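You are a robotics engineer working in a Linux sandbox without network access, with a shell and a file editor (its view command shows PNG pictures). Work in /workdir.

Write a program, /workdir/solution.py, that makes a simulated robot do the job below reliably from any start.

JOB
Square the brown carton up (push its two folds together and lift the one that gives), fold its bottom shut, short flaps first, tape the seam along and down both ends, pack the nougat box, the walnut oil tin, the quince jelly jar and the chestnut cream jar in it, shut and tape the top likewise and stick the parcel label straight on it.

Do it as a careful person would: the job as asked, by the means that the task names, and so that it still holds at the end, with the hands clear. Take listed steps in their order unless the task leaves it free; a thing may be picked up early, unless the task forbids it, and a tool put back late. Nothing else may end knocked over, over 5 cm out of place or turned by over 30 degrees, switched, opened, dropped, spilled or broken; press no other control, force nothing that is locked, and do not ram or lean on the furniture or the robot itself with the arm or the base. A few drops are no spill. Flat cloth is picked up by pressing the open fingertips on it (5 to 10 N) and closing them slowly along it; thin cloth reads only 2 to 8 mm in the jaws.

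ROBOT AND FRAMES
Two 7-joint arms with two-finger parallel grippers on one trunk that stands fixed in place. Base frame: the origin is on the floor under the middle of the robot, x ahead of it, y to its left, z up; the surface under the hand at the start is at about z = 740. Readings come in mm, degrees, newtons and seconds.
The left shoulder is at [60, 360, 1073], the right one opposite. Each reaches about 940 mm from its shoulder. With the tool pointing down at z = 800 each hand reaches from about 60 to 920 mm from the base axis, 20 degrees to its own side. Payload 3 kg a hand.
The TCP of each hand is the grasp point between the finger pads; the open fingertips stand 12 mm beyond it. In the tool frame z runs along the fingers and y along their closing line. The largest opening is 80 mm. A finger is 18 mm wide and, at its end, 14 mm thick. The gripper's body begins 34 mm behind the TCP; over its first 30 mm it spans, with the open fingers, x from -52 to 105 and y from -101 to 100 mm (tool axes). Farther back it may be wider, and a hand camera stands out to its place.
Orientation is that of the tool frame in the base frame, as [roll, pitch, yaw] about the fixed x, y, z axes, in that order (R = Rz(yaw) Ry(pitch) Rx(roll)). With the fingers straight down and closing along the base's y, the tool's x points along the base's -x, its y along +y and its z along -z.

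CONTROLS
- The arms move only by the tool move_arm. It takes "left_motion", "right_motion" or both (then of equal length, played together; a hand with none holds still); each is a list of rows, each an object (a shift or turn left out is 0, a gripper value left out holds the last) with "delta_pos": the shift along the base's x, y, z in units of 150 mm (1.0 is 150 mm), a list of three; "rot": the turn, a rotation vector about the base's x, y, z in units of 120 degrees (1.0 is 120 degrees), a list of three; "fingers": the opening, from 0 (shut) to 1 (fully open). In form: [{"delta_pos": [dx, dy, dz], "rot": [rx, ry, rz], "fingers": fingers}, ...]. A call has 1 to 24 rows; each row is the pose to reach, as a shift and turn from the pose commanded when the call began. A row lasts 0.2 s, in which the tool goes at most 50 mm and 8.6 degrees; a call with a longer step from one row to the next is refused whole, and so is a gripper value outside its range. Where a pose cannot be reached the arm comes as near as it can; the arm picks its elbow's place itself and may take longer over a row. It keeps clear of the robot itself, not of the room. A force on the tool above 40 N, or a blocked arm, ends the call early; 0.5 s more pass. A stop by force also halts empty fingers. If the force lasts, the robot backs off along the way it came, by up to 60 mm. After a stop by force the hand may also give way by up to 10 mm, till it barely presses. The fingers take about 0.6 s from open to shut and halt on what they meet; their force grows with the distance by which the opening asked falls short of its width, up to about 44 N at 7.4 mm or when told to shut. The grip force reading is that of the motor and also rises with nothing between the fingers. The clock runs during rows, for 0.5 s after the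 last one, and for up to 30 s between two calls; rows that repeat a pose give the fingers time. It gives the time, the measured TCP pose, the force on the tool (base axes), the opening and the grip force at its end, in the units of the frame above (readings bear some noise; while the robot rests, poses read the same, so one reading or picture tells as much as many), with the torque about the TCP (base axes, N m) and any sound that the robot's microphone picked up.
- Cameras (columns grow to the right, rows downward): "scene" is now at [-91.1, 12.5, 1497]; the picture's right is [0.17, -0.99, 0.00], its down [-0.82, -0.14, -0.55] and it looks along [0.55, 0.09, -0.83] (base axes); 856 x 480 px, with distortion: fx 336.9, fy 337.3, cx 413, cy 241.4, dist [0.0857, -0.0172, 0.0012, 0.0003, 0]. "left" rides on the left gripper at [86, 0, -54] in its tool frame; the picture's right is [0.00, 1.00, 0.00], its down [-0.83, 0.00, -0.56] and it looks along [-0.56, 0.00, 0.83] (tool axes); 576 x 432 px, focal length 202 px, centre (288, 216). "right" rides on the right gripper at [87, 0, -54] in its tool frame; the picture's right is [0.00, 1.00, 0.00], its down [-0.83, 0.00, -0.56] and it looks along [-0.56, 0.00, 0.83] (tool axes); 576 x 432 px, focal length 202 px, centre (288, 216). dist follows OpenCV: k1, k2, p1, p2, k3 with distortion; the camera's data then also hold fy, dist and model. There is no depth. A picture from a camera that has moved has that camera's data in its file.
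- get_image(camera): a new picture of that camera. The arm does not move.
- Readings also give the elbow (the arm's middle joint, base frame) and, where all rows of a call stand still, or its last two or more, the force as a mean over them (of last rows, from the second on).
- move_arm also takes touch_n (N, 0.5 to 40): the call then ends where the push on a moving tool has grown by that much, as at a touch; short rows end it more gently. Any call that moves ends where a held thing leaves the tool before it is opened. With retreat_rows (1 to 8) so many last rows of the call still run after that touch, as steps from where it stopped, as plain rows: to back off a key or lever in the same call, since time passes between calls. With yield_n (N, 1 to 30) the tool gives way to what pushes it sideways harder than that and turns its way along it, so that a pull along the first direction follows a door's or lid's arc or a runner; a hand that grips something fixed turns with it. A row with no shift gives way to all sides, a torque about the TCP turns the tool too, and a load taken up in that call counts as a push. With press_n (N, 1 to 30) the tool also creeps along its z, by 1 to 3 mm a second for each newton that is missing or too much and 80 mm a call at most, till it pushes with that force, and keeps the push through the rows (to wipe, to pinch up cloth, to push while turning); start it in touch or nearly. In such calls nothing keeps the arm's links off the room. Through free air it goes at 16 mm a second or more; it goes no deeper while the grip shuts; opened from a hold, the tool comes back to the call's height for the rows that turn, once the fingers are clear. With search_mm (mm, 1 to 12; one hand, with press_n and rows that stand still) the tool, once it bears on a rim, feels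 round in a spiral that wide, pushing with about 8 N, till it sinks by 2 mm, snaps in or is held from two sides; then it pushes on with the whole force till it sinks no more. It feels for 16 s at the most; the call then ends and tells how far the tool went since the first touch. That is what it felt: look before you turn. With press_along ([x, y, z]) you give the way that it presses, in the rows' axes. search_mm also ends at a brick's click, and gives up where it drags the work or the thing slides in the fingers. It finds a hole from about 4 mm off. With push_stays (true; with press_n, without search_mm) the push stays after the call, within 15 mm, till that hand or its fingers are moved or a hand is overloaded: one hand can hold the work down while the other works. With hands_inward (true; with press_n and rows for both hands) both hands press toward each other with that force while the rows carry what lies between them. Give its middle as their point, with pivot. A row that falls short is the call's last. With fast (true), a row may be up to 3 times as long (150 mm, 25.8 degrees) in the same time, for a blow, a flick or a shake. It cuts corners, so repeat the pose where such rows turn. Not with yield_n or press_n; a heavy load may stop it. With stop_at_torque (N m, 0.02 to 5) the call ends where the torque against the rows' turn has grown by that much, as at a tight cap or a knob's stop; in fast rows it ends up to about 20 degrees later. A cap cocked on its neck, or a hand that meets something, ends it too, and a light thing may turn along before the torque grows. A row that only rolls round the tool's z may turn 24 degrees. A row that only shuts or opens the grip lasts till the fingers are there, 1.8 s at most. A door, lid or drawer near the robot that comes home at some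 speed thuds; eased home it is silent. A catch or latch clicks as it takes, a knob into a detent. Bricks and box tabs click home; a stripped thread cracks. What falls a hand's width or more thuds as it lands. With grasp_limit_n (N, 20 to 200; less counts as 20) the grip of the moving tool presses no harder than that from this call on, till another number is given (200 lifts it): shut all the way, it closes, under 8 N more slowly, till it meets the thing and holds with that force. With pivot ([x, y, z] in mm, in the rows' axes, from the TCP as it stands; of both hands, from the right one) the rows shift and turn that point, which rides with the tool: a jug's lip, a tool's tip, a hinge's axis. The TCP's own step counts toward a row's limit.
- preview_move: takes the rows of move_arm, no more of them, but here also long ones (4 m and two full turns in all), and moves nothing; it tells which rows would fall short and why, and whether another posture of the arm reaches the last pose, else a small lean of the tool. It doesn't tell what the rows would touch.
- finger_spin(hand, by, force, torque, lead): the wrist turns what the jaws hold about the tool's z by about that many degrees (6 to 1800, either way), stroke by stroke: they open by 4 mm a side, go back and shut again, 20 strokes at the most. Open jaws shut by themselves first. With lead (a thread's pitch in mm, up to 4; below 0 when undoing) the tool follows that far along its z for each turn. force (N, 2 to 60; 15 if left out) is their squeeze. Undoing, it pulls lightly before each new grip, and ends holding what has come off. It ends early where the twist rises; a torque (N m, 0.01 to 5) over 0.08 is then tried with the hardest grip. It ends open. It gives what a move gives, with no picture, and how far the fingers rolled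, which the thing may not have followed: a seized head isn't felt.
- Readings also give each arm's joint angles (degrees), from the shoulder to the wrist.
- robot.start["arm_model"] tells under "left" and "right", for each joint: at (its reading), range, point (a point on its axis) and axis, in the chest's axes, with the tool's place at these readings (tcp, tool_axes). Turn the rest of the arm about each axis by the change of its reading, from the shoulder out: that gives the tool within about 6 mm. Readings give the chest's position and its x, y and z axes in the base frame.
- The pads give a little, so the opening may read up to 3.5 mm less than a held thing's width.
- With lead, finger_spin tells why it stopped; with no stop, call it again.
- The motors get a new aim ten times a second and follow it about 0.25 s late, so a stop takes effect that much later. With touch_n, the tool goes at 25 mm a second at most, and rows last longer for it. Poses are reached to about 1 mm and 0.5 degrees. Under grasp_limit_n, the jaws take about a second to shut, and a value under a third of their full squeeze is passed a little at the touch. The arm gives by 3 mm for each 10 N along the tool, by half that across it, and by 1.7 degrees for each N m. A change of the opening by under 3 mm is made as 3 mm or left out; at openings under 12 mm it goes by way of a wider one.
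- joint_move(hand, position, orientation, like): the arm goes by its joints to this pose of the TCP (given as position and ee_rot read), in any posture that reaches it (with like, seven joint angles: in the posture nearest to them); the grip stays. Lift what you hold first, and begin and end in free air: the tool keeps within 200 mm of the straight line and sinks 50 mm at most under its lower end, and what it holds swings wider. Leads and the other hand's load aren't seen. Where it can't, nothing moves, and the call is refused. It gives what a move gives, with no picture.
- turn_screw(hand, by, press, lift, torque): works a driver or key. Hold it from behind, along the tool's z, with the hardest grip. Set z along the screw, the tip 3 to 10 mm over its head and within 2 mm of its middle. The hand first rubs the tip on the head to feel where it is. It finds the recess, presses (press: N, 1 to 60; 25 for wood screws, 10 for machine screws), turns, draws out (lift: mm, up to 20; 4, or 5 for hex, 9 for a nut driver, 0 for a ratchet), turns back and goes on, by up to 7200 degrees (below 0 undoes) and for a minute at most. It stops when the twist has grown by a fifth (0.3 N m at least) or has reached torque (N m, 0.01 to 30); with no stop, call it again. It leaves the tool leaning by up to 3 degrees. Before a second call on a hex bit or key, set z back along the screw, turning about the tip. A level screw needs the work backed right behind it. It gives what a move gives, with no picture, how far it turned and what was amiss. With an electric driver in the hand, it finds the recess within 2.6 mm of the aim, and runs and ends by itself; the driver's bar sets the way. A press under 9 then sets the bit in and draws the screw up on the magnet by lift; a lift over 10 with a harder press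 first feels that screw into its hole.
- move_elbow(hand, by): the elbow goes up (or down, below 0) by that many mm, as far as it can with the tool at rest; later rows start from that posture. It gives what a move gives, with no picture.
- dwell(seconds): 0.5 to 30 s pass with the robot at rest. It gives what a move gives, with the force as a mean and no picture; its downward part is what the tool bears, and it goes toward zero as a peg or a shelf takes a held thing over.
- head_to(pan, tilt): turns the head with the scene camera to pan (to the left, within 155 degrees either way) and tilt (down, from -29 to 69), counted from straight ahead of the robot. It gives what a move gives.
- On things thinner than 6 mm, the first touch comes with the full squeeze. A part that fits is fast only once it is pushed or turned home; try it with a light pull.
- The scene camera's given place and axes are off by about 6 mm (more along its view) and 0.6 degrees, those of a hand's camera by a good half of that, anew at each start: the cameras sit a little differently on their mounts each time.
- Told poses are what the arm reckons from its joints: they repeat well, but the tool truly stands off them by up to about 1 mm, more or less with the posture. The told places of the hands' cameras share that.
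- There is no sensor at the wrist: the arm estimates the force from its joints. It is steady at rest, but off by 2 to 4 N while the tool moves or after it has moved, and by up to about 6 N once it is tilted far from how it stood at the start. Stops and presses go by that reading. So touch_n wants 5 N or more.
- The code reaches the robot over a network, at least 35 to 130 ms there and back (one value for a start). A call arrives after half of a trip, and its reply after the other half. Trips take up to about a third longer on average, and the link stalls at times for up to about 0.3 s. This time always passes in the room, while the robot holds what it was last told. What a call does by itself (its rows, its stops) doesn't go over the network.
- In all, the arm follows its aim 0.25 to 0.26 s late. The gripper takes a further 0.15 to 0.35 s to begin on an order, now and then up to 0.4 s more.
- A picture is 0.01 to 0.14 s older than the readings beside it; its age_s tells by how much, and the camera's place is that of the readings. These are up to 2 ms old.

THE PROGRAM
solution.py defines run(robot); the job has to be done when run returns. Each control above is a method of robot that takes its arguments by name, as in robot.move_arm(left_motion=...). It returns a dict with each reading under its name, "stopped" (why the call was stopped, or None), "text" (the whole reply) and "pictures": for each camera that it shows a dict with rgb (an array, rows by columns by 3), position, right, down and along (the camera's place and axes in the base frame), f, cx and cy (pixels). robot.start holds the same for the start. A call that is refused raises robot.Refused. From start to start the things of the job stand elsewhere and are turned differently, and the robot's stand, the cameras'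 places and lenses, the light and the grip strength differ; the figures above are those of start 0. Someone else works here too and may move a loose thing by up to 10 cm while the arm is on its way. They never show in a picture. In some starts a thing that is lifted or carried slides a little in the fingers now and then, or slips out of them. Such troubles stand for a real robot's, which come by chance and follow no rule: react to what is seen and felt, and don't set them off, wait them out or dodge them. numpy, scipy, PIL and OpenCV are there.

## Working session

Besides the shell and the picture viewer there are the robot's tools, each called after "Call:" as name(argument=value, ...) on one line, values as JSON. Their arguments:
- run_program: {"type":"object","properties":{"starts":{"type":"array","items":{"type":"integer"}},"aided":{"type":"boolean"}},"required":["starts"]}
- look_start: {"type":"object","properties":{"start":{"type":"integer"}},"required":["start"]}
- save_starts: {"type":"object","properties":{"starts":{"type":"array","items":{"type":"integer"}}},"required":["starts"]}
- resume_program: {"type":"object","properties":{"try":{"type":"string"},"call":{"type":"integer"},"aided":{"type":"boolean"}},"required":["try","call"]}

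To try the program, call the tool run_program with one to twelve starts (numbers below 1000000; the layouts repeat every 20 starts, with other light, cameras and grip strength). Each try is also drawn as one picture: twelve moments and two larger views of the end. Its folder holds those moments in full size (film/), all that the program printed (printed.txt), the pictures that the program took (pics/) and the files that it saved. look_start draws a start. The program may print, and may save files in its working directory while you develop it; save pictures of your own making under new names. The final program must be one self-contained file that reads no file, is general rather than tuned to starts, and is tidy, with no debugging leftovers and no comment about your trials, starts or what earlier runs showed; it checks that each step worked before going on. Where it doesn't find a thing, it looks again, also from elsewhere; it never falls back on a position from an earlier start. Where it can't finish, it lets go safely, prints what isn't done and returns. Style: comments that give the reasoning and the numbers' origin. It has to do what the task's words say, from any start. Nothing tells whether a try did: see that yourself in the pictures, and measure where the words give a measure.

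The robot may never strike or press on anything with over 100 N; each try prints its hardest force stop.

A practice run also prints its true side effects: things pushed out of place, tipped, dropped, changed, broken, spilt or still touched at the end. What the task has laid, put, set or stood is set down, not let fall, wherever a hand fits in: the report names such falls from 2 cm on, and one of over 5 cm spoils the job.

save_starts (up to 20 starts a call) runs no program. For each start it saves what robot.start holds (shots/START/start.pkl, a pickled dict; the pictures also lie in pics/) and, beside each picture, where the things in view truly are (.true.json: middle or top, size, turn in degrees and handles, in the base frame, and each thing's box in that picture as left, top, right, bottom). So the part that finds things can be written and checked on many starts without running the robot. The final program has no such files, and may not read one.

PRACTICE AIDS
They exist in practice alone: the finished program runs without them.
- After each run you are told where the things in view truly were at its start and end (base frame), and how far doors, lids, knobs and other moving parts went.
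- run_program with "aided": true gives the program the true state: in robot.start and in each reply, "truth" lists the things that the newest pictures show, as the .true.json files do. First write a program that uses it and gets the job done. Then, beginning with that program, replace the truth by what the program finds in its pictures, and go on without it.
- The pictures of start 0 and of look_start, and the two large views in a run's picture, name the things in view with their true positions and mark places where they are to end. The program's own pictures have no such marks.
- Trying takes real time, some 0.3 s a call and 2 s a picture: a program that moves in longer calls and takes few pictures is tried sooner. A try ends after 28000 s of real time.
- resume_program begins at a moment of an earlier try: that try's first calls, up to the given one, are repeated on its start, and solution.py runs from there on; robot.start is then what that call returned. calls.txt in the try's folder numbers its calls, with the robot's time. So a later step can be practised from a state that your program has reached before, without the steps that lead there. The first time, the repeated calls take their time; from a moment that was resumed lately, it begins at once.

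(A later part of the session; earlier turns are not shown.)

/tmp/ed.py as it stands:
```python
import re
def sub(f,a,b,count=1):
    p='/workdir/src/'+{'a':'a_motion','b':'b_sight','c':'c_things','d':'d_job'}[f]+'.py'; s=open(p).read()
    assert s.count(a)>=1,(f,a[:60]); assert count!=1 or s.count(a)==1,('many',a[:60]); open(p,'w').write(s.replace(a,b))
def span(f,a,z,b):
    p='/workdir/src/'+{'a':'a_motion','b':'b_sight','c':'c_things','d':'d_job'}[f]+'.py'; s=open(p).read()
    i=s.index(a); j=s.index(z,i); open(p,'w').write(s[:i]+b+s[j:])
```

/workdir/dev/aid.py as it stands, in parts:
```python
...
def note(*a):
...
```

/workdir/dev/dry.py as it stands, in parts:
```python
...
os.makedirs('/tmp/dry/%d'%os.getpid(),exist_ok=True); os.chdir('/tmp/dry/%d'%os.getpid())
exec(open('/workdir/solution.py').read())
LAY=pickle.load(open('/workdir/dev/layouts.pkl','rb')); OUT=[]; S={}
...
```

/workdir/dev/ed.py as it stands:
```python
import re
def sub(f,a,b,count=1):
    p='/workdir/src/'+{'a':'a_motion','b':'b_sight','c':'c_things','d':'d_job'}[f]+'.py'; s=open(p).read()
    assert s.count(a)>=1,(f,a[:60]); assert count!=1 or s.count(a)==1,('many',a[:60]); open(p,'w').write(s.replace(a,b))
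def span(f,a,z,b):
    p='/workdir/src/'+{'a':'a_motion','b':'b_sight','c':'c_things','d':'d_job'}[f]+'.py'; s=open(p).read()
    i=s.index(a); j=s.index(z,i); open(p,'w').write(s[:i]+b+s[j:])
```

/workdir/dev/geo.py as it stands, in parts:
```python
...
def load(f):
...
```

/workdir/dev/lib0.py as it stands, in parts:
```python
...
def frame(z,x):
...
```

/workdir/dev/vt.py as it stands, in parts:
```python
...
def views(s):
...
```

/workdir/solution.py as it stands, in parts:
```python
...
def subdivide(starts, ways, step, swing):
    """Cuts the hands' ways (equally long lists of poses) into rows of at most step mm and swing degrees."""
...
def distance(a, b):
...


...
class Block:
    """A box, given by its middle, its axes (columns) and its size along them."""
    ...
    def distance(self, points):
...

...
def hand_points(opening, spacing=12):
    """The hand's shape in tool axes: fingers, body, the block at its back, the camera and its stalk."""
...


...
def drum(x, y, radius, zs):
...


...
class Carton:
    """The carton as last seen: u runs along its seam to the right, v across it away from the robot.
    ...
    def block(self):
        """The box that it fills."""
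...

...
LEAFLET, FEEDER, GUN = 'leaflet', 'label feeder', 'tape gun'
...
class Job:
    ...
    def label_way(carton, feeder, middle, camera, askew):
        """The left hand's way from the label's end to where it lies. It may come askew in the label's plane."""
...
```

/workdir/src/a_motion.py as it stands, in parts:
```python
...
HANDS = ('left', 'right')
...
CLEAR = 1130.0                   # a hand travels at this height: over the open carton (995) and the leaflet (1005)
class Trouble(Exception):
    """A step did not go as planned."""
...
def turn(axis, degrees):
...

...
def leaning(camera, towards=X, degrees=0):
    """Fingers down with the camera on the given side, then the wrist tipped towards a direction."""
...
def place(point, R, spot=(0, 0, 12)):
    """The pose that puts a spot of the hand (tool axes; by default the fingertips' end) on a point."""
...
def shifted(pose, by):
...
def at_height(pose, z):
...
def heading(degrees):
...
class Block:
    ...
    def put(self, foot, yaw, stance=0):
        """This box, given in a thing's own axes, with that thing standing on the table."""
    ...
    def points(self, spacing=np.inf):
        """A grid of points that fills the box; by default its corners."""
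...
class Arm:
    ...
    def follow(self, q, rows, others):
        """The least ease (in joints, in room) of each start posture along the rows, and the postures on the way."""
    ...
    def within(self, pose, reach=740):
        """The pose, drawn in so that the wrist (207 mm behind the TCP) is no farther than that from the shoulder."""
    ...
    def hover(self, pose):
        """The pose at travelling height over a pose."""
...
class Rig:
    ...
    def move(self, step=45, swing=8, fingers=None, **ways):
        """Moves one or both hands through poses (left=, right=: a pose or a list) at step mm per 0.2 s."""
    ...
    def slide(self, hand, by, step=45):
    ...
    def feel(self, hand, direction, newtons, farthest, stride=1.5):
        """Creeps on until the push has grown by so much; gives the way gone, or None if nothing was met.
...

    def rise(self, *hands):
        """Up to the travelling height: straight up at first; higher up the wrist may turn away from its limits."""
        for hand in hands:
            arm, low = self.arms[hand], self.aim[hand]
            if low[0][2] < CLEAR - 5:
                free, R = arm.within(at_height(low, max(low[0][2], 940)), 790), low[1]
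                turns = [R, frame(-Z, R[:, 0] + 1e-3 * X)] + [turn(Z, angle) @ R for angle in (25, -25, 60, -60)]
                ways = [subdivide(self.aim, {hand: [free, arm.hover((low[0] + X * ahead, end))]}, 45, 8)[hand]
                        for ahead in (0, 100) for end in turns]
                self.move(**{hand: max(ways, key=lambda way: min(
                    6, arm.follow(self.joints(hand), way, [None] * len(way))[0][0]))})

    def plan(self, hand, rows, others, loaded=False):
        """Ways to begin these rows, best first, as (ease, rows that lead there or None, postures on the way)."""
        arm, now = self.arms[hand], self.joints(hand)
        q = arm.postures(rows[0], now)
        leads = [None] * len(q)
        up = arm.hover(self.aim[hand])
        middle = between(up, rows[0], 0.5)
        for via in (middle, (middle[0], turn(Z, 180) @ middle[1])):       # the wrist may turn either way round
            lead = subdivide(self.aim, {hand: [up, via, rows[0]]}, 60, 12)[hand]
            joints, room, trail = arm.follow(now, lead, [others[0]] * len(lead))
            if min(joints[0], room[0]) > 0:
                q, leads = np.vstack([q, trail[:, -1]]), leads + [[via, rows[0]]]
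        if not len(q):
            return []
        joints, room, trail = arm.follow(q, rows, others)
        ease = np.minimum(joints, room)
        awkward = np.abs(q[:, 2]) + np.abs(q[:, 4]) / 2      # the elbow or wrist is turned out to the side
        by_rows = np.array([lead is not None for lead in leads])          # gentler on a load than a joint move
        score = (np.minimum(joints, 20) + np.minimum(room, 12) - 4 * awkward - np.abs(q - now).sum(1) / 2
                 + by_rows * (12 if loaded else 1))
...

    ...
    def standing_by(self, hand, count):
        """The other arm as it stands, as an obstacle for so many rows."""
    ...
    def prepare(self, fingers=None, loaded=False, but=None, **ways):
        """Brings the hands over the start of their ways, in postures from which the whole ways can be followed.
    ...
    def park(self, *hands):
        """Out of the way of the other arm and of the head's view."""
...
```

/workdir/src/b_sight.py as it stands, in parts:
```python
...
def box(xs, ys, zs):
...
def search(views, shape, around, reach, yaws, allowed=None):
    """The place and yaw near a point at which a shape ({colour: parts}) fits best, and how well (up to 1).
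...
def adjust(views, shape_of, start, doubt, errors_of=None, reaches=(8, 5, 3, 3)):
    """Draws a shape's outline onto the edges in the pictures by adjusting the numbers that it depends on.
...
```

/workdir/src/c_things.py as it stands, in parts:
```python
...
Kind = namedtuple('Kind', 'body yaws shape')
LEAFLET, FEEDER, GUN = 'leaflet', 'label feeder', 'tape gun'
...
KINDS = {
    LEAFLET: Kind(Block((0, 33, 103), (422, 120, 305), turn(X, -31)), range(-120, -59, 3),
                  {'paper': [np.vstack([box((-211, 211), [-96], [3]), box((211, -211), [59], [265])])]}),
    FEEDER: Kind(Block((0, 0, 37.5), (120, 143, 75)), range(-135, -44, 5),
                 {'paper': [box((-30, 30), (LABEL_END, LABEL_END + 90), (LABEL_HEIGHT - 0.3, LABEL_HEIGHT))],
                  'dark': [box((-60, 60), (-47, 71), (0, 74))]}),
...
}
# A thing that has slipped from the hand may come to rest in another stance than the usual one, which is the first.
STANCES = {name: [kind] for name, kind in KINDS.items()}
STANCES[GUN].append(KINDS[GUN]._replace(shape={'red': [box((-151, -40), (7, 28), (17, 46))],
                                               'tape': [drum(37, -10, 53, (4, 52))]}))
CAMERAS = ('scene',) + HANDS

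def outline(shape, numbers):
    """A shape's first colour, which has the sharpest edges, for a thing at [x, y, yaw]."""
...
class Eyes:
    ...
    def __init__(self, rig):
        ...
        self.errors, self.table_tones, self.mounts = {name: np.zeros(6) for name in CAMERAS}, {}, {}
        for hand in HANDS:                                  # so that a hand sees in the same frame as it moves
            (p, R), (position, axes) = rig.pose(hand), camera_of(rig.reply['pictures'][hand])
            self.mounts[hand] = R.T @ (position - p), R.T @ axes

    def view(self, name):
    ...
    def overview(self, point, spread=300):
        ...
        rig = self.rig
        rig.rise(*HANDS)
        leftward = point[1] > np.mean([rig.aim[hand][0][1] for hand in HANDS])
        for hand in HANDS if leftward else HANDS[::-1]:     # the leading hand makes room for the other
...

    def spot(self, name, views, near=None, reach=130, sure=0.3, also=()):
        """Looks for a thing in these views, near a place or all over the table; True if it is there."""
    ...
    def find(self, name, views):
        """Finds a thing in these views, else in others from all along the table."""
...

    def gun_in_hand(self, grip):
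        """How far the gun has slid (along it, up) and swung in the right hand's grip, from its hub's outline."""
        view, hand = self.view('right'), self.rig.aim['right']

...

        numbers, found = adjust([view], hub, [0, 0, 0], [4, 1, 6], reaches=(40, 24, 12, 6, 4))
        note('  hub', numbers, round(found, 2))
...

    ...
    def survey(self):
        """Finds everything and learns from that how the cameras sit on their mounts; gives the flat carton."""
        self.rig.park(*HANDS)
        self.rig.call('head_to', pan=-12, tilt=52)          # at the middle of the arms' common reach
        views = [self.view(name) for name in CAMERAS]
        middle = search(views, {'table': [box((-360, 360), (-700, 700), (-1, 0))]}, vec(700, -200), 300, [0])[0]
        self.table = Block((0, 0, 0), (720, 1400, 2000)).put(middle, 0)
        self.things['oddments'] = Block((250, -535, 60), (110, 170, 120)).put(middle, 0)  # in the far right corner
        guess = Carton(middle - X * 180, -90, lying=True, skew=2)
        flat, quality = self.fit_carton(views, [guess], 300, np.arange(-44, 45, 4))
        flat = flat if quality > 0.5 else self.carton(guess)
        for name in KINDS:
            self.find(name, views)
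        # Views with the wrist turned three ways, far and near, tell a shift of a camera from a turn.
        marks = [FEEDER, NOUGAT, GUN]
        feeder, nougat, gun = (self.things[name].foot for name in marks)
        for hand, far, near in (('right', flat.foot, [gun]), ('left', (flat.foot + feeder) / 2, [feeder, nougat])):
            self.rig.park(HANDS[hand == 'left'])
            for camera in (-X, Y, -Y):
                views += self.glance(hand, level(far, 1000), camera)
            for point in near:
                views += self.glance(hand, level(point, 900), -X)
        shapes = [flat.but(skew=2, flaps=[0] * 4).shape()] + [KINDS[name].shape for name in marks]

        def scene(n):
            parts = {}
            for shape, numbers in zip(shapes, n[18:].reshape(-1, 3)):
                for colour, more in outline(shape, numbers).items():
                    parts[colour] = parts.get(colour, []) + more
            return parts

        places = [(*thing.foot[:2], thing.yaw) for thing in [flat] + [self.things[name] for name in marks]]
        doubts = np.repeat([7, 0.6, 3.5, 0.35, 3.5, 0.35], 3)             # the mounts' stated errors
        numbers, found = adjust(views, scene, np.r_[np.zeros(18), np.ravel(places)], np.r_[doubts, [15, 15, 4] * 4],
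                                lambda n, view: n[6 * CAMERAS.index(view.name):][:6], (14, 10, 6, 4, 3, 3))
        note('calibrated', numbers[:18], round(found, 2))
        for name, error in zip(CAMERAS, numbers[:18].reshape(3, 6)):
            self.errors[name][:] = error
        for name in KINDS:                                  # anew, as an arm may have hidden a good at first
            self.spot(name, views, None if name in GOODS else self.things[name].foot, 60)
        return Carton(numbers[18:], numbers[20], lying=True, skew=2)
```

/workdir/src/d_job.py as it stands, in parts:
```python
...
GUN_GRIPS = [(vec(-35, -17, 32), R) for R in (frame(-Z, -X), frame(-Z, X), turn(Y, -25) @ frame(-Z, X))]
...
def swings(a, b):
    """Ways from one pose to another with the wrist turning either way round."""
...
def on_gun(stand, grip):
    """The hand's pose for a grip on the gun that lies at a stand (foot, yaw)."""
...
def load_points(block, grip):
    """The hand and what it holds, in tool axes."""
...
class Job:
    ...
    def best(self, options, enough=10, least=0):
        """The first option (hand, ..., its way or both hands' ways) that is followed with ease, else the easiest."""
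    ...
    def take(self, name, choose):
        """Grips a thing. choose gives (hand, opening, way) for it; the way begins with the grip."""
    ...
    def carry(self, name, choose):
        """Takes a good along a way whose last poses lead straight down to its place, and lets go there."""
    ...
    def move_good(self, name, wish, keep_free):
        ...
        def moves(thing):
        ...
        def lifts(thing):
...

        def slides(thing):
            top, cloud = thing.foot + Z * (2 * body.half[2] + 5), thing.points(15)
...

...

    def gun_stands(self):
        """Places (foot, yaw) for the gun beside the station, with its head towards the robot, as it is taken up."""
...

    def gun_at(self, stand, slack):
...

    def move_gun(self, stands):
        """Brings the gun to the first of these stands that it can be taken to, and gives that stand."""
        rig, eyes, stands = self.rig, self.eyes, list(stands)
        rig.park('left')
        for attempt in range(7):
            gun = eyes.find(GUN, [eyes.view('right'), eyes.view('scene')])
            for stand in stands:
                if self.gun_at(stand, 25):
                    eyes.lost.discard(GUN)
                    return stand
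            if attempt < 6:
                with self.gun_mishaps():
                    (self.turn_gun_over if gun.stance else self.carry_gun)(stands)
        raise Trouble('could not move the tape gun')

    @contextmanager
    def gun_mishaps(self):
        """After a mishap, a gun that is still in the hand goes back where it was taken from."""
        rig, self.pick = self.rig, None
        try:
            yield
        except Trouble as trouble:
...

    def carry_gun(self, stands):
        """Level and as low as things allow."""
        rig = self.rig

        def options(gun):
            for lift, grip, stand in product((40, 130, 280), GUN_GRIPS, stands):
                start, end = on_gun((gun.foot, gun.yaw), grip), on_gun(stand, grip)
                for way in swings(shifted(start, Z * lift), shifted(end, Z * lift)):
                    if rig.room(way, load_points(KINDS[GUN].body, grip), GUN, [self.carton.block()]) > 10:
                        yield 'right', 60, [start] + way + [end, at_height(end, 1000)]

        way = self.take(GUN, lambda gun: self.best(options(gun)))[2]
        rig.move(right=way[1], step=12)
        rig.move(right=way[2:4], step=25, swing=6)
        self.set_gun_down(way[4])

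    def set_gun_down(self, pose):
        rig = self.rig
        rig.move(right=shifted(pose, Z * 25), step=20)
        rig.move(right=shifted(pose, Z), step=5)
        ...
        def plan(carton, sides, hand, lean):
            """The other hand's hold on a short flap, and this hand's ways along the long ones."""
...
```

Call:
resume_program(try="095_start32", call=235, aided=true)

```text
start 32: the program ran to its end; ended at 604 s after 94 calls; force stops 0; side effects: pc carton back bottom is still touched; pc carton front bottom is still touched; pc gun is still touched; picture: runs/100_start32/film.png
truly, at the start (base frame, mm): brown carton middle [356.0, -67.0, 742.0], turned -91.0 degrees; nougat box middle [301.0, 184.0, 757.0], turned 35.0 degrees; brown carton inside top [312.0, -66.0, 818.0], turned -91.0 degrees; walnut oil tin middle [491.0, 358.0, 773.0], turned 97.0 degrees; quince jelly jar middle [284.0, 272.0, 771.0], turned -173.0 degrees; chestnut cream jar middle [343.0, 407.0, 771.0], turned -53.0 degrees; parcel label middle [393.0, 175.0, 815.0], turned -95.0 degrees; brown carton left top flap middle [442.0, -33.0, 748.0], turned to 0.0 degrees (shut 90.0, open 0.0); brown carton front top flap middle [445.0, -68.0, 742.0], turned to 0.0 degrees (shut 90.0, open 0.0); label feeder middle [431.0, 171.0, 777.0], turned -95.0 degrees; brown carton left wall middle [357.0, -32.0, 748.0], turned to 2.0 degrees (shut 90.0, open 0.0); leaflet middle [806.0, 18.0, 873.0], turned -94.0 degrees; brown carton back top flap middle [444.0, -218.0, 751.0], turned to 0.0 degrees (shut 90.0, open 0.0); brown carton left bottom flap middle [272.0, -31.0, 748.0], turned to 0.0 degrees (shut 90.0, open 0.0); brown carton front bottom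 flap middle [267.0, -66.0, 742.0], turned to 0.0 degrees (shut 90.0, open 0.0); brown carton back wall middle [355.0, -217.0, 751.0], turned to 178.0 degrees (shut 90.0, open 0.0)
truly, at the end (base frame, mm): brown carton middle [429.0, -208.0, 866.0], turned -60.0 degrees; nougat box middle [301.0, 184.0, 757.0], turned 35.0 degrees; brown carton inside top [495.0, -169.0, 911.0], turned -60.0 degrees; walnut oil tin middle [491.0, 358.0, 773.0], turned 97.0 degrees; quince jelly jar middle [284.0, 272.0, 771.0], turned -173.0 degrees; chestnut cream jar middle [343.0, 407.0, 771.0], turned -53.0 degrees; parcel label middle [393.0, 175.0, 815.0], turned -95.0 degrees; brown carton left bottom flap middle [459.0, -105.0, 913.0], turned to 89.7 degrees (shut 90.0, open 0.0); red tape gun middle [591.0, -339.0, 1062.0], turned 123.0 degrees; brown carton left wall middle [439.0, -72.0, 866.0], turned to 89.8 degrees (shut 90.0, open 0.0); brown carton front bottom flap middle [462.0, -188.0, 917.0], turned to 89.8 degrees (shut 90.0, open 0.0); brown carton back bottom flap middle [529.0, -150.0, 917.0], turned to 90.0 degrees (shut 90.0, open 0.0); brown carton back wall middle [562.0, -131.0, 866.0], turned to 90.2 degrees (shut 90.0, open 0.0); brown carton right bottom flap middle [533.0, -233.0, 913.0], turned to 89.7 degrees (shut 90.0, open 0.0); brown carton left top flap middle [439.0, -72.0, 782.0], turned to 0.0 degrees (shut 90.0, open 0.0); brown carton front top flap middle [430.0, -207.0, 778.0], turned to 1.2 degrees (shut 90.0, open 0.0)
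truly, parts that move: brown carton left top flap turns from 90 (shut) to 0 (open) degrees: 0 at the start, 0 to 0 on the way, 0 at the end; brown carton front top flap turns from 90 (shut) to 0 (open) degrees: 0 at the start, 0 to 1.5 on the way, 1.2 at the end; brown carton left wall turns from 90 (shut) to 0 (open) degrees: 2 at the start, 2 to 90.2 on the way, 89.8 at the end; brown carton back top flap turns from 90 (shut) to 0 (open) degrees: 0 at the start, 0 to 2.5 on the way, 2.3 at the end; brown carton left bottom flap turns from 90 (shut) to 0 (open) degrees: 0 at the start, 0 to 89.7 on the way, 89.7 at the end; brown carton front bottom flap turns from 90 (shut) to 0 (open) degrees: 0 at the start, 0 to 89.8 on the way, 89.8 at the end; brown carton back wall turns from 90 (shut) to 0 (open) degrees: 178 at the start, 89.8 to 178 on the way, 90.2 at the end; brown carton right bottom flap turns from 90 (shut) to 0 (open) degrees: 87.2 at the start, 87 to 89.7 on the way, 89.7 at the end
```

```bash
cd /workdir; grep -vE "check|plan" runs/100*/log.txt | sed -n '/#297/,$p' | cut -c1-170 | head -40
```

```text
      #297 roller [122.   -2.  -49.8] F [ 6. -0. -5.] c [-0.  1. -0.] h [-93. -18.  -0.] w 22.3
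      #298 roller [120.6  -1.7 -49.3] F [ 6. -2. -5.] c [-1.  1.  0.] h [-93. -18.   0.] w 22.4
      #299 roller [119.2  -1.8 -49.9] F [ 6. -2. -6.] c [-0.  2.  0.] h [-93. -19.  -0.] w 22.6
  wall 118
      #300 roller [119.   -2.2 -38.9] F [ 3. -1. -6.] c [ 1.  2. -0.] h [-93. -19.  -0.] w 22.8
      #301 roller [118.9  -1.4 -28.8] F [ 2. -1. -7.] c [-1.  2. -0.] h [-93. -19.  -0.] w 22.8
      #302 roller [119.3  -2.  -18.4] F [ 2. -1. -5.] c [-0.  2.  0.] h [-92. -20.   0.] w 22.8
      #303 roller [119.   -1.8 -12.7] F [ 2. -2. -6.] c [-1.  2.  1.] h [-93. -19.   0.] w 22.8
      #304 roller [119.2  -1.4  -6.5] F [ 3. -1. -7.] c [-1.  2.  0.] h [-93. -19.  -0.] w 22.6
      #305 roller [122.3  -0.9  -4.3] F [-2. -1. -6.] c [0. 1. 0.] h [-93. -18.   0.] w 22.3
      #306 roller [126.2  -1.4  -4.4] F [-1. -1. -4.] c [1. 0. 1.] h [-93. -17.   1.] w 21.9
      #307 roller [131.1  -1.1  -2.9] F [-1.  0. -6.] c [1. 0. 0.] h [-92. -17.  -0.] w 21.9
      #308 roller [130.9  -1.1   1.3] F [-0. -1. -6.] c [1. 1. 0.] h [-92. -16.  -0.] w 21.9
      #309 roller [130.7  -1.2   5.6] F [-1. -1. -6.] c [1. 1. 0.] h [-93. -17.  -0.] w 21.9
      #310 roller [130.3  -1.1  10.6] F [-0. -2. -6.] c [ 1.  0. -0.] h [-93. -18.   0.] w 21.9
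      #311 roller [129.7  -1.2  14. ] F [ 0. -3. -5.] c [1. 0. 0.] h [-92. -17.   0.] w 21.9
      #312 roller [129.3  -1.1  19.2] F [-1. -2. -6.] c [1. 0. 0.] h [-92. -17.  -0.] w 21.9
      #313 roller [128.1  -0.6  18.3] F [-0. -2. -6.] c [ 1.  0. -0.] h [-92. -17.   0.] w 21.9
      #314 roller [125.7  -1.   17.5] F [-1. -1. -7.] c [ 1.  1. -0.] h [-92. -16.   0.] w 21.9
      #315 roller [124.9  -2.1  17.1] F [ 1. -1. -5.] c [ 1.  0. -0.] h [-93. -17.   0.] w 21.9
      #316 roller [123.   -0.8  17.2] F [-0. -1. -5.] c [1. 1. 1.] h [-92. -17.   0.] w 21.9
      #317 roller [121.2  -0.9  17.6] F [-1. -1. -5.] c [ 1.  0. -0.] h [-92. -17.   0.] w 21.9
      #318 roller [120.6  -1.1  15.8] F [-0. -2. -6.] c [ 1. -0. -0.] h [-92. -18.  -0.] w 21.9
      #319 roller [118.4  -0.6  17. ] F [ 0. -1. -5.] c [ 1. -0.  0.] h [-92. -17.  -0.] w 21.9
      #320 roller [117.3  -0.8  16.6] F [ 1. -2. -6.] c [1. 0. 1.] h [-92. -17.   0.] w 21.9
      #321 roller [116.   -1.8  16.8] F [-1. -0. -6.] c [1. 0. 1.] h [-92. -17.  -0.] w 21.9
      #322 roller [114.4  -1.2  16.2] F [-0. -1. -5.] c [ 1.  0. -0.] h [-93. -17.   1.] w 21.9
      #323 roller [113.5  -0.7  16.3] F [-1. -0. -5.] c [1. 0. 0.] h [-92. -17.  -0.] w 21.9
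      #324 roller [112.2  -1.3  17. ] F [-1. -2. -7.] c [ 1.  0. -0.] h [-93. -16.   0.] w 21.9
      #325 roller [111.6  -1.6  17.1] F [ 0. -1. -5.] c [ 1.  1. -0.] h [-92. -17.  -0.] w 21.9
      #326 roller [111.3  -0.8  17.2] F [ 0. -1. -5.] c [1. 0. 1.] h [-92. -18.   0.] w 21.9
      #327 roller [108.4  -0.6  17.7] F [-1. -2. -5.] c [ 1.  0. -0.] h [-93. -17.   0.] w 21.9
      #328 roller [108.6  -1.4  18.2] F [-1. -0. -6.] c [ 1.  1. -0.] h [-93. -17.   0.] w 21.9
      #329 roller [108.   -0.3  18.4] F [ 0. -2. -6.] c [0. 1. 0.] h [-92. -17.   1.] w 21.9
Traceback (most recent call last):
  File "solution.py", line 2006, in run
    note('==',k,what,'#%d'%job.rig.robot.n,'%.0fs'%(time.time()-t0)); step(); save_job(job,k+1)
                                                                      ~~~~^^
  File "solution.py", line 1631, in tape
    self.achieve('tape the seam', lambda c: len(strips) == 2, go_on, tries=11)
```

```bash
cd /workdir; grep -E "gun|heard|==|wall|top " runs/095_start34/log.txt | grep -vE "check|gun in hand" | cut -c1-140 | head -70; python3 - <<'E'
import pickle
for s in (32,34,24):
    f=open(f'/workdir/runs/095_start{s}/views.pkl','rb'); last=None
    try:
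        while 1: last=pickle.load(f)
    except EOFError: pass
    K=pickle.loads(last['truth']); print(s,{k:K['red tape gun'][k] for k in ('centre','yaw','tilt','foot_top_z','handles')},K['leaflet']['centre'],K['leaflet']['yaw'])
E
```

```text
== 0 find everything and make room #0 0s
  spot tape gun [ 415.2 -576.     9.2] 0.68 0.75 ERR [1.2 0. ] -0.8
  spot tape gun [ 413.8 -577.1   10. ] 0.69 0.79 ERR [-0.2 -1.1] -0.0
  spot tape gun [ 414.  -577.4    9.9] 0.72 0.97 ERR [ 0.  -1.4] -0.1
  spot tape gun [ 412.9 -577.2   10.1] 0.53 0.94 ERR [-1.1 -1.2] 0.1
  took tape gun 21.9 39.1 [ 1. -0.  0.]
TROUBLE gun stopped in row 8 (right hand): the held thing left the tool; the commanded pose is now the measured one
  spot tape gun [ 431.9 -642.   -17.9] 0.72 0.99 ERR [ 0.9 -0. ] 0.1 0
  spot tape gun [ 436.8 -679.3  -17.3] 0.45 0.83 ERR [  5.8 -37.3] 0.7 1
  spot tape gun [ 430.3 -642.5  -17.7] 0.53 0.96 ERR [-0.7 -0.5] 0.3 0
  spot tape gun [ 434.3 -680.8  -17.5] 0.45 0.49 ERR [  3.3 -38.8] 0.5 1
  took tape gun 21.9 38.8 [ 2. -1. -0.]
  spot tape gun [ 439.4 -852.9 -164.9] 0.74 0.91 ERR [ 0.4 -2.9] 0.1 0
  spot tape gun [ 430.5 -821.2 -163.8] 0.41 0.93 ERR [-8.5 28.8] 1.2 1
== 1 square the carton up #99 227s
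    top #130 (58.6, [476.0, -338.0, 742.0], -90.0, 0) f0 r-0 b0 l0 / f0 r-0 b0 l0 L [-0.  3. -1.] R [-0. -5.  0.]
== 2 fold the bottom #191 429s
== 3 tape the bottom #255 560s
  spot tape gun [ 438.8 -850.4 -165.7] 0.67 0.77 ERR [-0.2 -0.4] -0.7
  took tape gun 21.9 39.6 [ 2. -2.  1.]
  MOVED #293 red tape gun [439.0, -849.0, 769.0] [450.0, -835.0, 769.0]
TROUBLE gun stopped in row 6 (right hand): the held thing left the tool; the commanded pose is now the measured one
  spot tape gun [ 451.5 -833.3 -170. ] 0.62 0.8 ERR [1.5 1.7] -2.0 0
  spot tape gun [ 427.6 -798.  -169.3] 0.5 0.81 ERR [-22.4  37. ] -1.3 1
  spot tape gun [ 449.5 -835.2 -168.6] 0.7 0.78 ERR [-0.5 -0.2] -0.6
  took tape gun 21.9 39.4 [ 1. -2.  1.]
TROUBLE gun stopped in row 10 (right hand): the held thing left the tool; the commanded pose is now the measured one
  spot tape gun [ 533.6 -651.2 -151.4] 0.73 0.96 ERR [1.6 0.8] -1.4 0
  spot tape gun [ 504.8 -633.4 -145.7] 0.55 0.64 ERR [-27.2  18.6] 4.3 1
  spot tape gun [ 533.3 -651.2 -150.6] 0.52 0.86 ERR [1.3 0.8] -0.6 0
  spot tape gun [ 501.1 -631.8 -149.4] 0.43 0.47 ERR [-30.9  20.2] 0.6 1
  took tape gun 21.9 39.7 [-0. -0.  3.]
  MOVED #395 red tape gun [532.0, -651.0, 769.0] [534.0, -637.0, 769.0]
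TROUBLE gun stopped in row 1 (right hand): the held thing left the tool; the commanded pose is now the measured one
  spot tape gun [ 535.9 -637.4 -155. ] 0.73 0.96 ERR [ 1.9 -0.4] -1.0 0
  spot tape gun [ 517.4 -614.6 -150.1] 0.51 0.69 ERR [-16.6  22.4] 3.9 1
  spot tape gun [ 534.8 -636.5 -154.9] 0.54 0.8 ERR [0.8 0.5] -0.9 0
  spot tape gun [ 505.  -614.9 -153.5] 0.42 0.43 ERR [-29.   22.1] 0.5 1
  took tape gun 21.9 39.1 [-1.  0.  0.]
TROUBLE gun stopped in row 4 (right hand): the held thing left the tool; the commanded pose is now the measured one
  spot tape gun [ 541.  -634.2 -156.1] 0.74 0.94 ERR [ 1.  -0.2] -1.1 0
  spot tape gun [ 524.6 -612.3 -150. ] 0.5 0.65 ERR [-15.4  21.7] 5.0 1
  spot tape gun [ 539.7 -633.6 -155.7] 0.55 0.83 ERR [-0.3  0.4] -0.7 0
  spot tape gun [ 504.6 -614.5 -154.3] 0.42 0.46 ERR [-35.4  19.5] 0.7 1
  took tape gun 21.9 39.2 [ 0. -0.  1.]
  spot tape gun [ 440.1 -852.4 -164.9] 0.74 0.96 ERR [ 0.1 -2.4] 0.1 0
  spot tape gun [ 431.5 -821.2 -163.5] 0.4 0.85 ERR [-8.5 28.8] 1.5 1
  spot tape gun [ 439.8 -850.4 -165.6] 0.68 0.8 ERR [-0.2 -0.4] -0.6
  took tape gun 21.9 39.1 [2. 1. 2.]
TROUBLE gun stopped in row 16 (right hand): the held thing left the tool; the commanded pose is now the measured one
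  spot tape gun [ 622.5 -504.  -168.5] 0.49 0.66 ERR [2.5 1. ] -0.5 0
  spot tape gun [ 621.2 -501.3 -143.4] 0.37 0.15 ERR [1.2 3.7] 24.6 1
TROUBLE gun something is in the way of the right hand
  spot tape gun [ 620.9 -503.7 -167.6] 0.54 0.75 ERR [0.9 1.3] 0.4 0
  spot tape gun [ 616.3 -485.5 -159.5] 0.41 0.19 ERR [-3.7 19.5] 8.5 1
TROUBLE gun something is in the way of the right hand
  spot tape gun [ 621.  -503.7 -167.6] 0.55 0.75 ERR [1.  1.3] 0.4 0
  spot tape gun [ 617.1 -484.7 -159.8] 0.41 0.17 ERR [-2.9 20.3] 8.2 1
TROUBLE gun something is in the way of the right hand
  spot tape gun [ 620.9 -503.4 -168. ] 0.55 0.76 ERR [0.9 1.6] 0.0 0
  spot tape gun [ 615.4 -481.4 -161.9] 0.41 0.27 ERR [-4.6 23.6] 6.1 1
TROUBLE gun something is in the way of the right hand
  spot tape gun [ 621.1 -503.3 -167.8] 0.54 0.78 ERR [1.1 1.7] 0.2 0
  spot tape gun [ 616.4 -483.1 -160.7] 0.41 0.19 ERR [-3.6 21.9] 7.3 1
TROUBLE gun something is in the way of the right hand
  spot tape gun [ 621.3 -503.7 -167.6] 0.54 0.75 ERR [1.3 1.3] 0.4 0
  spot tape gun [ 615.8 -484.6 -160.1] 0.41 0.19 ERR [-4.2 20.4] 7.9 1
TROUBLE gun something is in the way of the right hand
  spot tape gun [ 620.6 -503.7 -167.8] 0.55 0.76 ERR [0.6 1.3] 0.2 0
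  spot tape gun [ 614.7 -479.1 -163. ] 0.41 0.29 ERR [-5.3 25.9] 5.0 1
32 {'centre': [697.0, -480.0, 789.0], 'yaw': 135.0, 'tilt': 90, 'foot_top_z': [676.0, 903.0], 'handles': [[764.0, -546.0, 772.0]]} [806.0, 18.0, 873.0] -94.0
34 {'centre': [620.0, -505.0, 769.0], 'yaw': -168.0, 'tilt': 0, 'foot_top_z': [740.0, 798.0], 'handles': [[708.0, -469.0, 769.0]]} [734.0, -250.0, 873.0] -90.0
24 {'centre': [338.0, -807.0, 785.0], 'yaw': 71.0, 'tilt': 88, 'foot_top_z': [633.0, 937.0], 'handles': [[313.0, -882.0, 733.0]]} [734.0, -150.0, 873.0] -90.0
```

```bash
cd /workdir; python3 - <<'E'
import glob,re
seen={}
for f in sorted(glob.glob('runs/*/log.txt')):
    L=open(f).read().split('\n'); seq=''; 
    for l in L:
        if l.startswith('  took'): seq+='G' if 'tape gun' in l else 'o'
        elif ('left the tool' in l and 'STOP' in l) or 'has slipped' in l: seq+='!'
    if len(seq)>=3 or '!' in seq: print(f[5:16].strip('/'),seq,end=' | ')
E
```

```text
083_start6 GGGGGGG | 084_start6 GGooooGGG | 086_start1 ooGGGGGGGGGGG | 086_start19 oooGGGoooooooGG! | 086_start4 GGGo!ooooG | 087_start6 ! | 087_start8 ! | 088_start20 GG! | 088_start23 GGGooooGG!G | 088_start25 oG!GG!G!GG | 088_start27 GGGooooGGG | 088_start28 ooGGGoooooGGG | 088_start29 GGGGooooGGG | 088_start34 GGG | 095_start20 GGGoooooGGG | 095_start21 ooGGGooooGGGG | 095_start22 GGGooooGG | 095_start23 GGGooooGGG | 095_start24 GGGoooooGGG! | 095_start25 oGGG | 095_start26 GGGooooGGG | 095_start30 oGGGooooGG | 095_start31 GGGooooGGG | 095_start32 GGG! | 095_start34 G!GG!G!G!G!GG! | 095_start35 oGGGo!ooooGG | 
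```

```bash
cd /workdir; python3 - <<'E'
import glob,re
import numpy as np
for f in sorted(glob.glob('runs/0[89]*/log.txt')):
    L=open(f).read().split('\n')
    for i,l in enumerate(L):
        if l.startswith('  hub') and L[i+1].startswith('  hub'):
            a,b=(np.array(re.search(r'\[(.*?)\]',x).group(1).split(),float) for x in L[i:i+2])
            e=np.array(re.search(r'err \[(.*?)\]',L[i+2]).group(1).split(),float) if 'in hand' in L[i+2] else np.zeros(3)
            if np.abs(b-a).max()>3.2 or np.abs(e).max()>3.5: print(f[5:16],(b-a).round(1),e)
        if l.startswith('    packed'):
            m=re.search(r'packed (.*?) \[(.*?)\] (\S+) (\S+)',l); p=np.array(m.group(2).split(),float)
            ref={'nougat box':(0,-30),'walnut oil tin':(0,46.5),'quince jelly jar':(-55,0),'chestnut cream jar':(55,0)}[m.group(1)]
            if np.abs(p[:2]-ref).max()>6 or float(m.group(4))>8: print(f[5:16],l[:100])
E
grep -B6 -A12 "left the tool" runs/095_start35/log.txt | grep -vE "check|plan" | cut -c1-160 | head -24;  grep -B3 -A8 "STOP" runs/086_start4/log.txt | grep -vE "check|plan" | cut -c1-160 | head -14
```

```text
095_start21 [ 0.9 -1.4 -5.2] [ 1.7  0.1 -0.7]
095_start21 [ 0.7 -2.6 -6.9] [ 2.2 -0.2 -2.5]
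095_start21     packed chestnut cream jar [55.3  7.  38. ] -79.0 0 [747.0, 809.0]
095_start21 [ 0.7 -2.  -6.5] [ 2.1 -0.3 -1.7]
095_start21 [ 0.7 -3.  -7.3] [ 1.6  0.6 -2.5]
095_start24     packed quince jelly jar [-56.2   6.4  38. ] 153.0 0 [747.0, 809.0]
095_start24 [ 0.7  1.6 -3.6] [0.6 0.6 0.7]
095_start24 [ 1.1  1.  -3.4] [1.7 0.3 0.5]
095_start30 [ 0.4 -2.7 -6.2] [ 1.6 -0.3 -3.1]
095_start30     packed walnut oil tin [-0.  54.8 37. ] -180.0 0 [743.0, 810.0]
095_start30     packed quince jelly jar [-52.9   6.4  38. ] 121.0 0 [747.0, 809.0]
095_start30 [ 0.   0.8 -5. ] [ 0.8 -0.5 -1.2]
  best 1 18
  spot nougat box [538.4 268.2  81.4] 0.81 0.83 ERR [-0.6  0.2] 0.4
  took nougat box 43.7 12.0 [ 1. -1. -1.]
  #650 STOP stopped in row 4 (left hand): the held thing left the tool; the commanded pose is now the measured one
TROUBLE pack the nougat box stopped in row 4 (left hand): the held thing left the tool; the commanded pose is now the measured one
  carton [ 493.3 -199.7  -89.6   90.9  -50.5    1.6  -45.8   -3.3] 0.82 0.8 ERR [1.1 0.3] -0.6 1.1 [-1.1  1.3  0.  -0.3]
     #662 (89.8, [415.0, -201.0, 793.0], 91.0, 90) f90 r90 b90 l90 / f-49 r-3 b-46 l0 L [ 1. -2.  1.] R [1. 1. 0.]
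  spot walnut oil tin [336.4 117.6  82.7] 0.64 0.67 ERR [1.4 1.6] -0.3
  took walnut oil tin 35.5 [ 0. -1. -0.]
  #583 STOP stopped in row 1 (right hand): the held thing left the tool; the commanded pose is now the measured one
TROUBLE pack the nougat box stopped in row 1 (right hand): the held thing left the tool; the commanded pose is now the measured one
  carton [ 485.8 -252.2  -90.4   90.1  -50.     1.1  -51.    -2.8] 0.84 0.89 ERR [ 2.1 -0.7] -0.4 0.3 [-1.1  0.9  0.4 -2.8]
```

```bash
cd /workdir; dev/rs; cat > /tmp/t.py <<'E'
import os; os.chdir('/tmp')
exec(open('/workdir/solution.py').read())
for s,opt in ((20,4),(21,4),(21,1),(22,4),(23,4),(26,4),(30,4),(31,4),(35,0)):
    S=pickle.load(open(f'/workdir/runs/095_start{s}/ck_8.pkl','rb')); c=Carton(**S['carton']); f=Block.__new__(Block); f.__dict__.update(S['things'][FEEDER])
    opts=[Job.label_way(c,f,m,cam,a) for a,cam,m in product((0,-25,-38,25),(1,-1),[c.top+c.v*k for k in(-37,37)])]
    out=[]
    for k in (opt,0,2,4,6,8,10,12,14):
        w=opts[k][:4]; rows=subdivide({0:w[0]},{0:w},20,10)[0]
        out.append(tuple(int(c.block().distance(np.vstack([sh@R.T+p for p,R in rows])).min()) for sh in (hand_points(50),drum(0,0,55,(-130,-165,-200)))))
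    print(s,opt,c.foot,f.foot,round(f.yaw),out)
E
python3 /tmp/t.py
```

```text
20 4 [ 428.  -181.2  740. ] [493.8 139.3 740. ] -79 [(34, 77), (62, 142), (114, 142), (34, 77), (81, 77), (29, 42), (68, 42), (110, 204), (145, 204)]
21 4 [ 350.  -116.3  740. ] [471.8 134.1 740. ] -77 [(-16, 6), (-1, 58), (30, 58), (-16, 6), (-1, 6), (-16, -10), (-9, -10), (20, 115), (59, 115)]
21 1 [ 350.  -116.3  740. ] [471.8 134.1 740. ] -77 [(-1, 58), (-1, 58), (30, 58), (-16, 6), (-1, 6), (-16, -10), (-9, -10), (20, 115), (59, 115)]
22 4 [ 477.4 -182.9  740. ] [588.7 145.  740. ] -75 [(22, 51), (49, 112), (102, 112), (22, 51), (67, 51), (17, 17), (55, 17), (86, 175), (131, 175)]
23 4 [ 473.4 -183.   740. ] [659.7 136.  740. ] -114 [(109, 144), (137, 208), (189, 208), (109, 144), (156, 144), (104, 107), (143, 107), (180, 272), (220, 272)]
26 4 [ 472.6 -183.5  740. ] [619.1 110.4 740. ] -90 [(21, 51), (48, 113), (101, 113), (21, 51), (67, 51), (16, 20), (55, 20), (85, 177), (130, 177)]
30 4 [ 481.3 -183.3  740. ] [562.  134.4 740. ] -101 [(64, 129), (100, 191), (147, 191), (64, 129), (118, 129), (54, 95), (99, 95), (153, 248), (180, 248)]
31 4 [ 475.2 -180.9  740. ] [564.   75.4 740. ] -84 [(-16, 32), (6, 95), (55, 95), (-16, 32), (23, 32), (-20, 2), (8, 2), (58, 153), (86, 153)]
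35 0 [ 464.  -185.4  740. ] [668.2  31.3 740. ] -65 [(-29, 13), (-29, 13), (-29, 13), (-40, 4), (-40, 4), (-41, -3), (-41, -3), (-10, 28), (-10, 28)]
```

```bash
cd /workdir; python3 - <<'E'
exec(open('/workdir/dev/ed.py').read())
span('a',"    def rise(self, *hands):","    def plan(self, hand, rows","""    def rise(self, *hands):
        \"\"\"Up to the travelling height: straight up at first, then away from joint limits and the other arm.\"\"\"
        def ease(way):
            joints, _, trail = arm.follow(self.joints(hand), way, [None] * len(way))
            return min(6, joints[0], 6 + arm.ease(trail[:, -1], self.standing_by(hand, 1)[0])[1][0])

        for hand in hands:
            arm, low = self.arms[hand], self.aim[hand]
            if low[0][2] < CLEAR - 5:
                free, R = arm.within(at_height(low, max(low[0][2], 940)), 790), low[1]
                turns = [R, frame(-Z, R[:, 0] + 1e-3 * X)] + [turn(Z, angle) @ R for angle in (25, -25, 60, -60)]
                ends = [arm.hover((low[0] + aside, end))
                        for aside in (0, X * 100, Y * 200 * np.sign(arm.points[0, 1])) for end in turns]
                self.move(**{hand: max((subdivide(self.aim, {hand: [free, end]}, 45, 8)[hand] for end in ends), key=ease)})

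""")
sub('c',"""        rig.rise(*HANDS)
        leftward""","""        for hand in HANDS:
            with suppress(Trouble):
                rig.rise(hand)
        leftward""")
span('c',"STANCES[GUN].append(","CAMERAS =","""
def tumbled(name, R, height, shape):
    \"\"\"A thing turned by R about its middle, which is then at that height; shape gives its looks before the turn.\"\"\"
    body = KINDS[name].body
    shape = {colour: [(part - body.centre) @ R.T + Z * height for part in parts] for colour, parts in shape.items()}
    return Kind(Block(Z * height, 2 * body.half, R), range(-180, 180, 6), shape)


# A thing that has slipped from the hand may come to rest in another stance than the usual one, which is the first.
# The gun may lie upturned, or stand on edge: on its tail and its roll, or on its tail and its roller.
STANCES = {name: [kind] for name, kind in KINDS.items()}
STANCES[GUN] += [tumbled(GUN, R, height, {'red': [box((-151, end), (-28, -7), (12, 41))],
                                          'tape': [drum(37, 10, 53, (6, 54))]})
                 for R, height, end in ((turn(X, 180), 29, -40), (turn(Y, -21) @ turn(X, -90), 50, -30),
                                        (turn(Y, -6.5) @ turn(X, 90), 45, -30))]
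""")
sub('c',"""# A thing that has slipped from the hand may come to rest in another stance than the usual one, which is the first.
STANCES = {name: [kind] for name, kind in KINDS.items()}

def""","""

def""")
sub('c',"""                                        (turn(Y, -6.5) @ turn(X, 90), 45, -30))]
CAMERAS = ('scene',) + HANDS
""","""                                        (turn(Y, -6.5) @ turn(X, 90), 45, -30))]
CAMERAS = ('scene',) + HANDS
""")
sub('c',"""    def gun_in_hand(self, grip):
        \"\"\"How far the gun has slid (along it, up) and swung in the right hand's grip, from its hub's outline.\"\"\"""","""    def gun_in_hand(self, grip, before=(0, 0, 0)):
        \"\"\"How far the gun has slid (along it, up) and swung in the right hand's grip, from its hub's outline.\"\"\"""")
sub('c',"adjust([view], hub, [0, 0, 0], [4, 1, 6]","adjust([view], hub, before, [4, 1, 6]")

# ---- job
span('d',"        def slides(thing):","    def gun_stands(self):","""        rig.park(*HANDS)
        try:
            note('  aside', name)
            self.carry(name, lambda thing: self.best(lifts(thing)))
        except Cramped:
            if name != NOUGAT:                              # a taller thing would topple
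                raise
            thing = self.things[name]
            self.slide_away(name, thing.foot + Z * 2 * body.half[2], moves(thing), 6)

    def slide_away(self, name, top, moves, newtons):
        \"\"\"Where there is no room for the fingers beside a thing, their tips press on its top and slide it away.\"\"\"
        rig, thing, carton = self.rig, self.things[name], [self.carton.block()]

        def room(by):
            return rig.room([(0 * by, np.eye(3)), (by, np.eye(3))], thing.points(15), name, carton)

        def options():
            for by in moves:
                if room(by) > min(4, room(0 * by) - 1):
                    for hand, angle in product(HANDS, (180, 135, 225, 90, 270)):
                        way = [place(top + step, leaning(heading(angle))) for step in (Z * 105, Z * 8, Z * 8 + by)]
                        if rig.room(way, hand_points(0), name, carton) > 3:
                            yield hand, by, way

        hand, by, way = self.best(islice(options(), 30))
        note('  slide', by)
        rig.prepare(fingers=0, but=name, **{hand: way})
        rig.move(**{hand: way[0]})
        if self.eyes.spot(name, [self.eyes.view(hand)], thing.foot) and distance(self.things[name].foot, thing.foot) > 15:
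            raise Trouble(f'the {name} is not where it was')
        rig.move(step=15, **{hand: way[1]})
        if rig.feel(hand, -Z, newtons, 21):
            rig.slide(hand, by, step=8)
            self.things[name] = STANCES[name][thing.stance].body.put(thing.foot + by, thing.yaw, thing.stance)
        rig.slide(hand, Z * 60, step=15)
        rig.rise(hand)

""")
span('d',"    def move_gun(self, stands):","    @contextmanager","""    def move_gun(self, stands):
        \"\"\"Brings the gun to the first of these stands that it can be taken to, and gives that stand.\"\"\"
        rig, eyes, stands = self.rig, self.eyes, list(stands)
        for attempt in range(13):
            rig.park('left')
            gun = eyes.find(GUN, eyes.views_of(GUN))
            for stand in stands:
                if self.gun_at(stand, 25):
                    eyes.lost.discard(GUN)
                    return stand
            if attempt < 12:
                with self.gun_mishaps():
                    try:
                        (self.carry_gun, self.turn_gun_over, self.topple_gun)[min(gun.stance, 2)](stands)
                    except Cramped:
                        if self.pick or GUN not in eyes.lost:
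                            raise
                        self.drag_gun()
        raise Trouble('could not move the tape gun')

""")
span('d',"    def carry_gun(self, stands):","        way = self.take(GUN, lambda gun: self.best(options(gun)))[2]\n        rig.move(right=way[1], step=12)","""    def carry_gun(self, stands):
        \"\"\"Level and as low as things allow.\"\"\"
        rig = self.rig

        def options(gun, lift):
            for grip, stand in product(GUN_GRIPS, stands):
                start, end = on_gun((gun.foot, gun.yaw), grip), on_gun(stand, grip)
                for way in swings(shifted(start, Z * lift), shifted(end, Z * lift)):
                    if (rig.room(way, load_points(KINDS[GUN].body, grip), GUN, [self.carton.block()]) > 10
                            and self.reachable(start, GUN)):
                        yield 'right', 60, [start] + way + [end, at_height(end, 1000)]

        def lowest(gun):
            for lift in (30, 130):
                with suppress(Cramped):
                    return self.best(options(gun, lift), least=2)
            return self.best(options(gun, 280 * (GUN not in self.eyes.lost) or 130))

""")
sub('d',"""        way = self.take(GUN, lambda gun: self.best(options(gun)))[2]
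        rig.move(right=way[1], step=12)""","""        way = self.take(GUN, lowest)[2]
        rig.move(right=way[1], step=12)""")
E
sed -n '/^def tumbled/,/^CAMERAS/p' src/c_things.py | head -5; grep -n "STANCES" src/*.py | cut -c1-140
```

```text
def tumbled(name, R, height, shape):
    """A thing turned by R about its middle, which is then at that height; shape gives its looks before the turn."""
    body = KINDS[name].body
    shape = {colour: [(part - body.centre) @ R.T + Z * height for part in parts] for colour, parts in shape.items()}
    return Kind(Block(Z * height, 2 * body.half, R), range(-180, 180, 6), shape)
src/c_things.py:99:STANCES = {name: [kind] for name, kind in KINDS.items()}
src/c_things.py:100:STANCES[GUN] += [tumbled(GUN, R, height, {'red': [box((-151, end), (-28, -7), (12, 41))],
src/c_things.py:187:            kind, around = STANCES[name][stance], near
src/c_things.py:195:        score, thing = max(map(fit, range(len(STANCES[name]) if name in self.lost else 1)), key=lambda pair: pair[0])
src/d_job.py:279:            self.things[name] = STANCES[name][thing.stance].body.put(thing.foot + by, thing.yaw, thing.stance)
```

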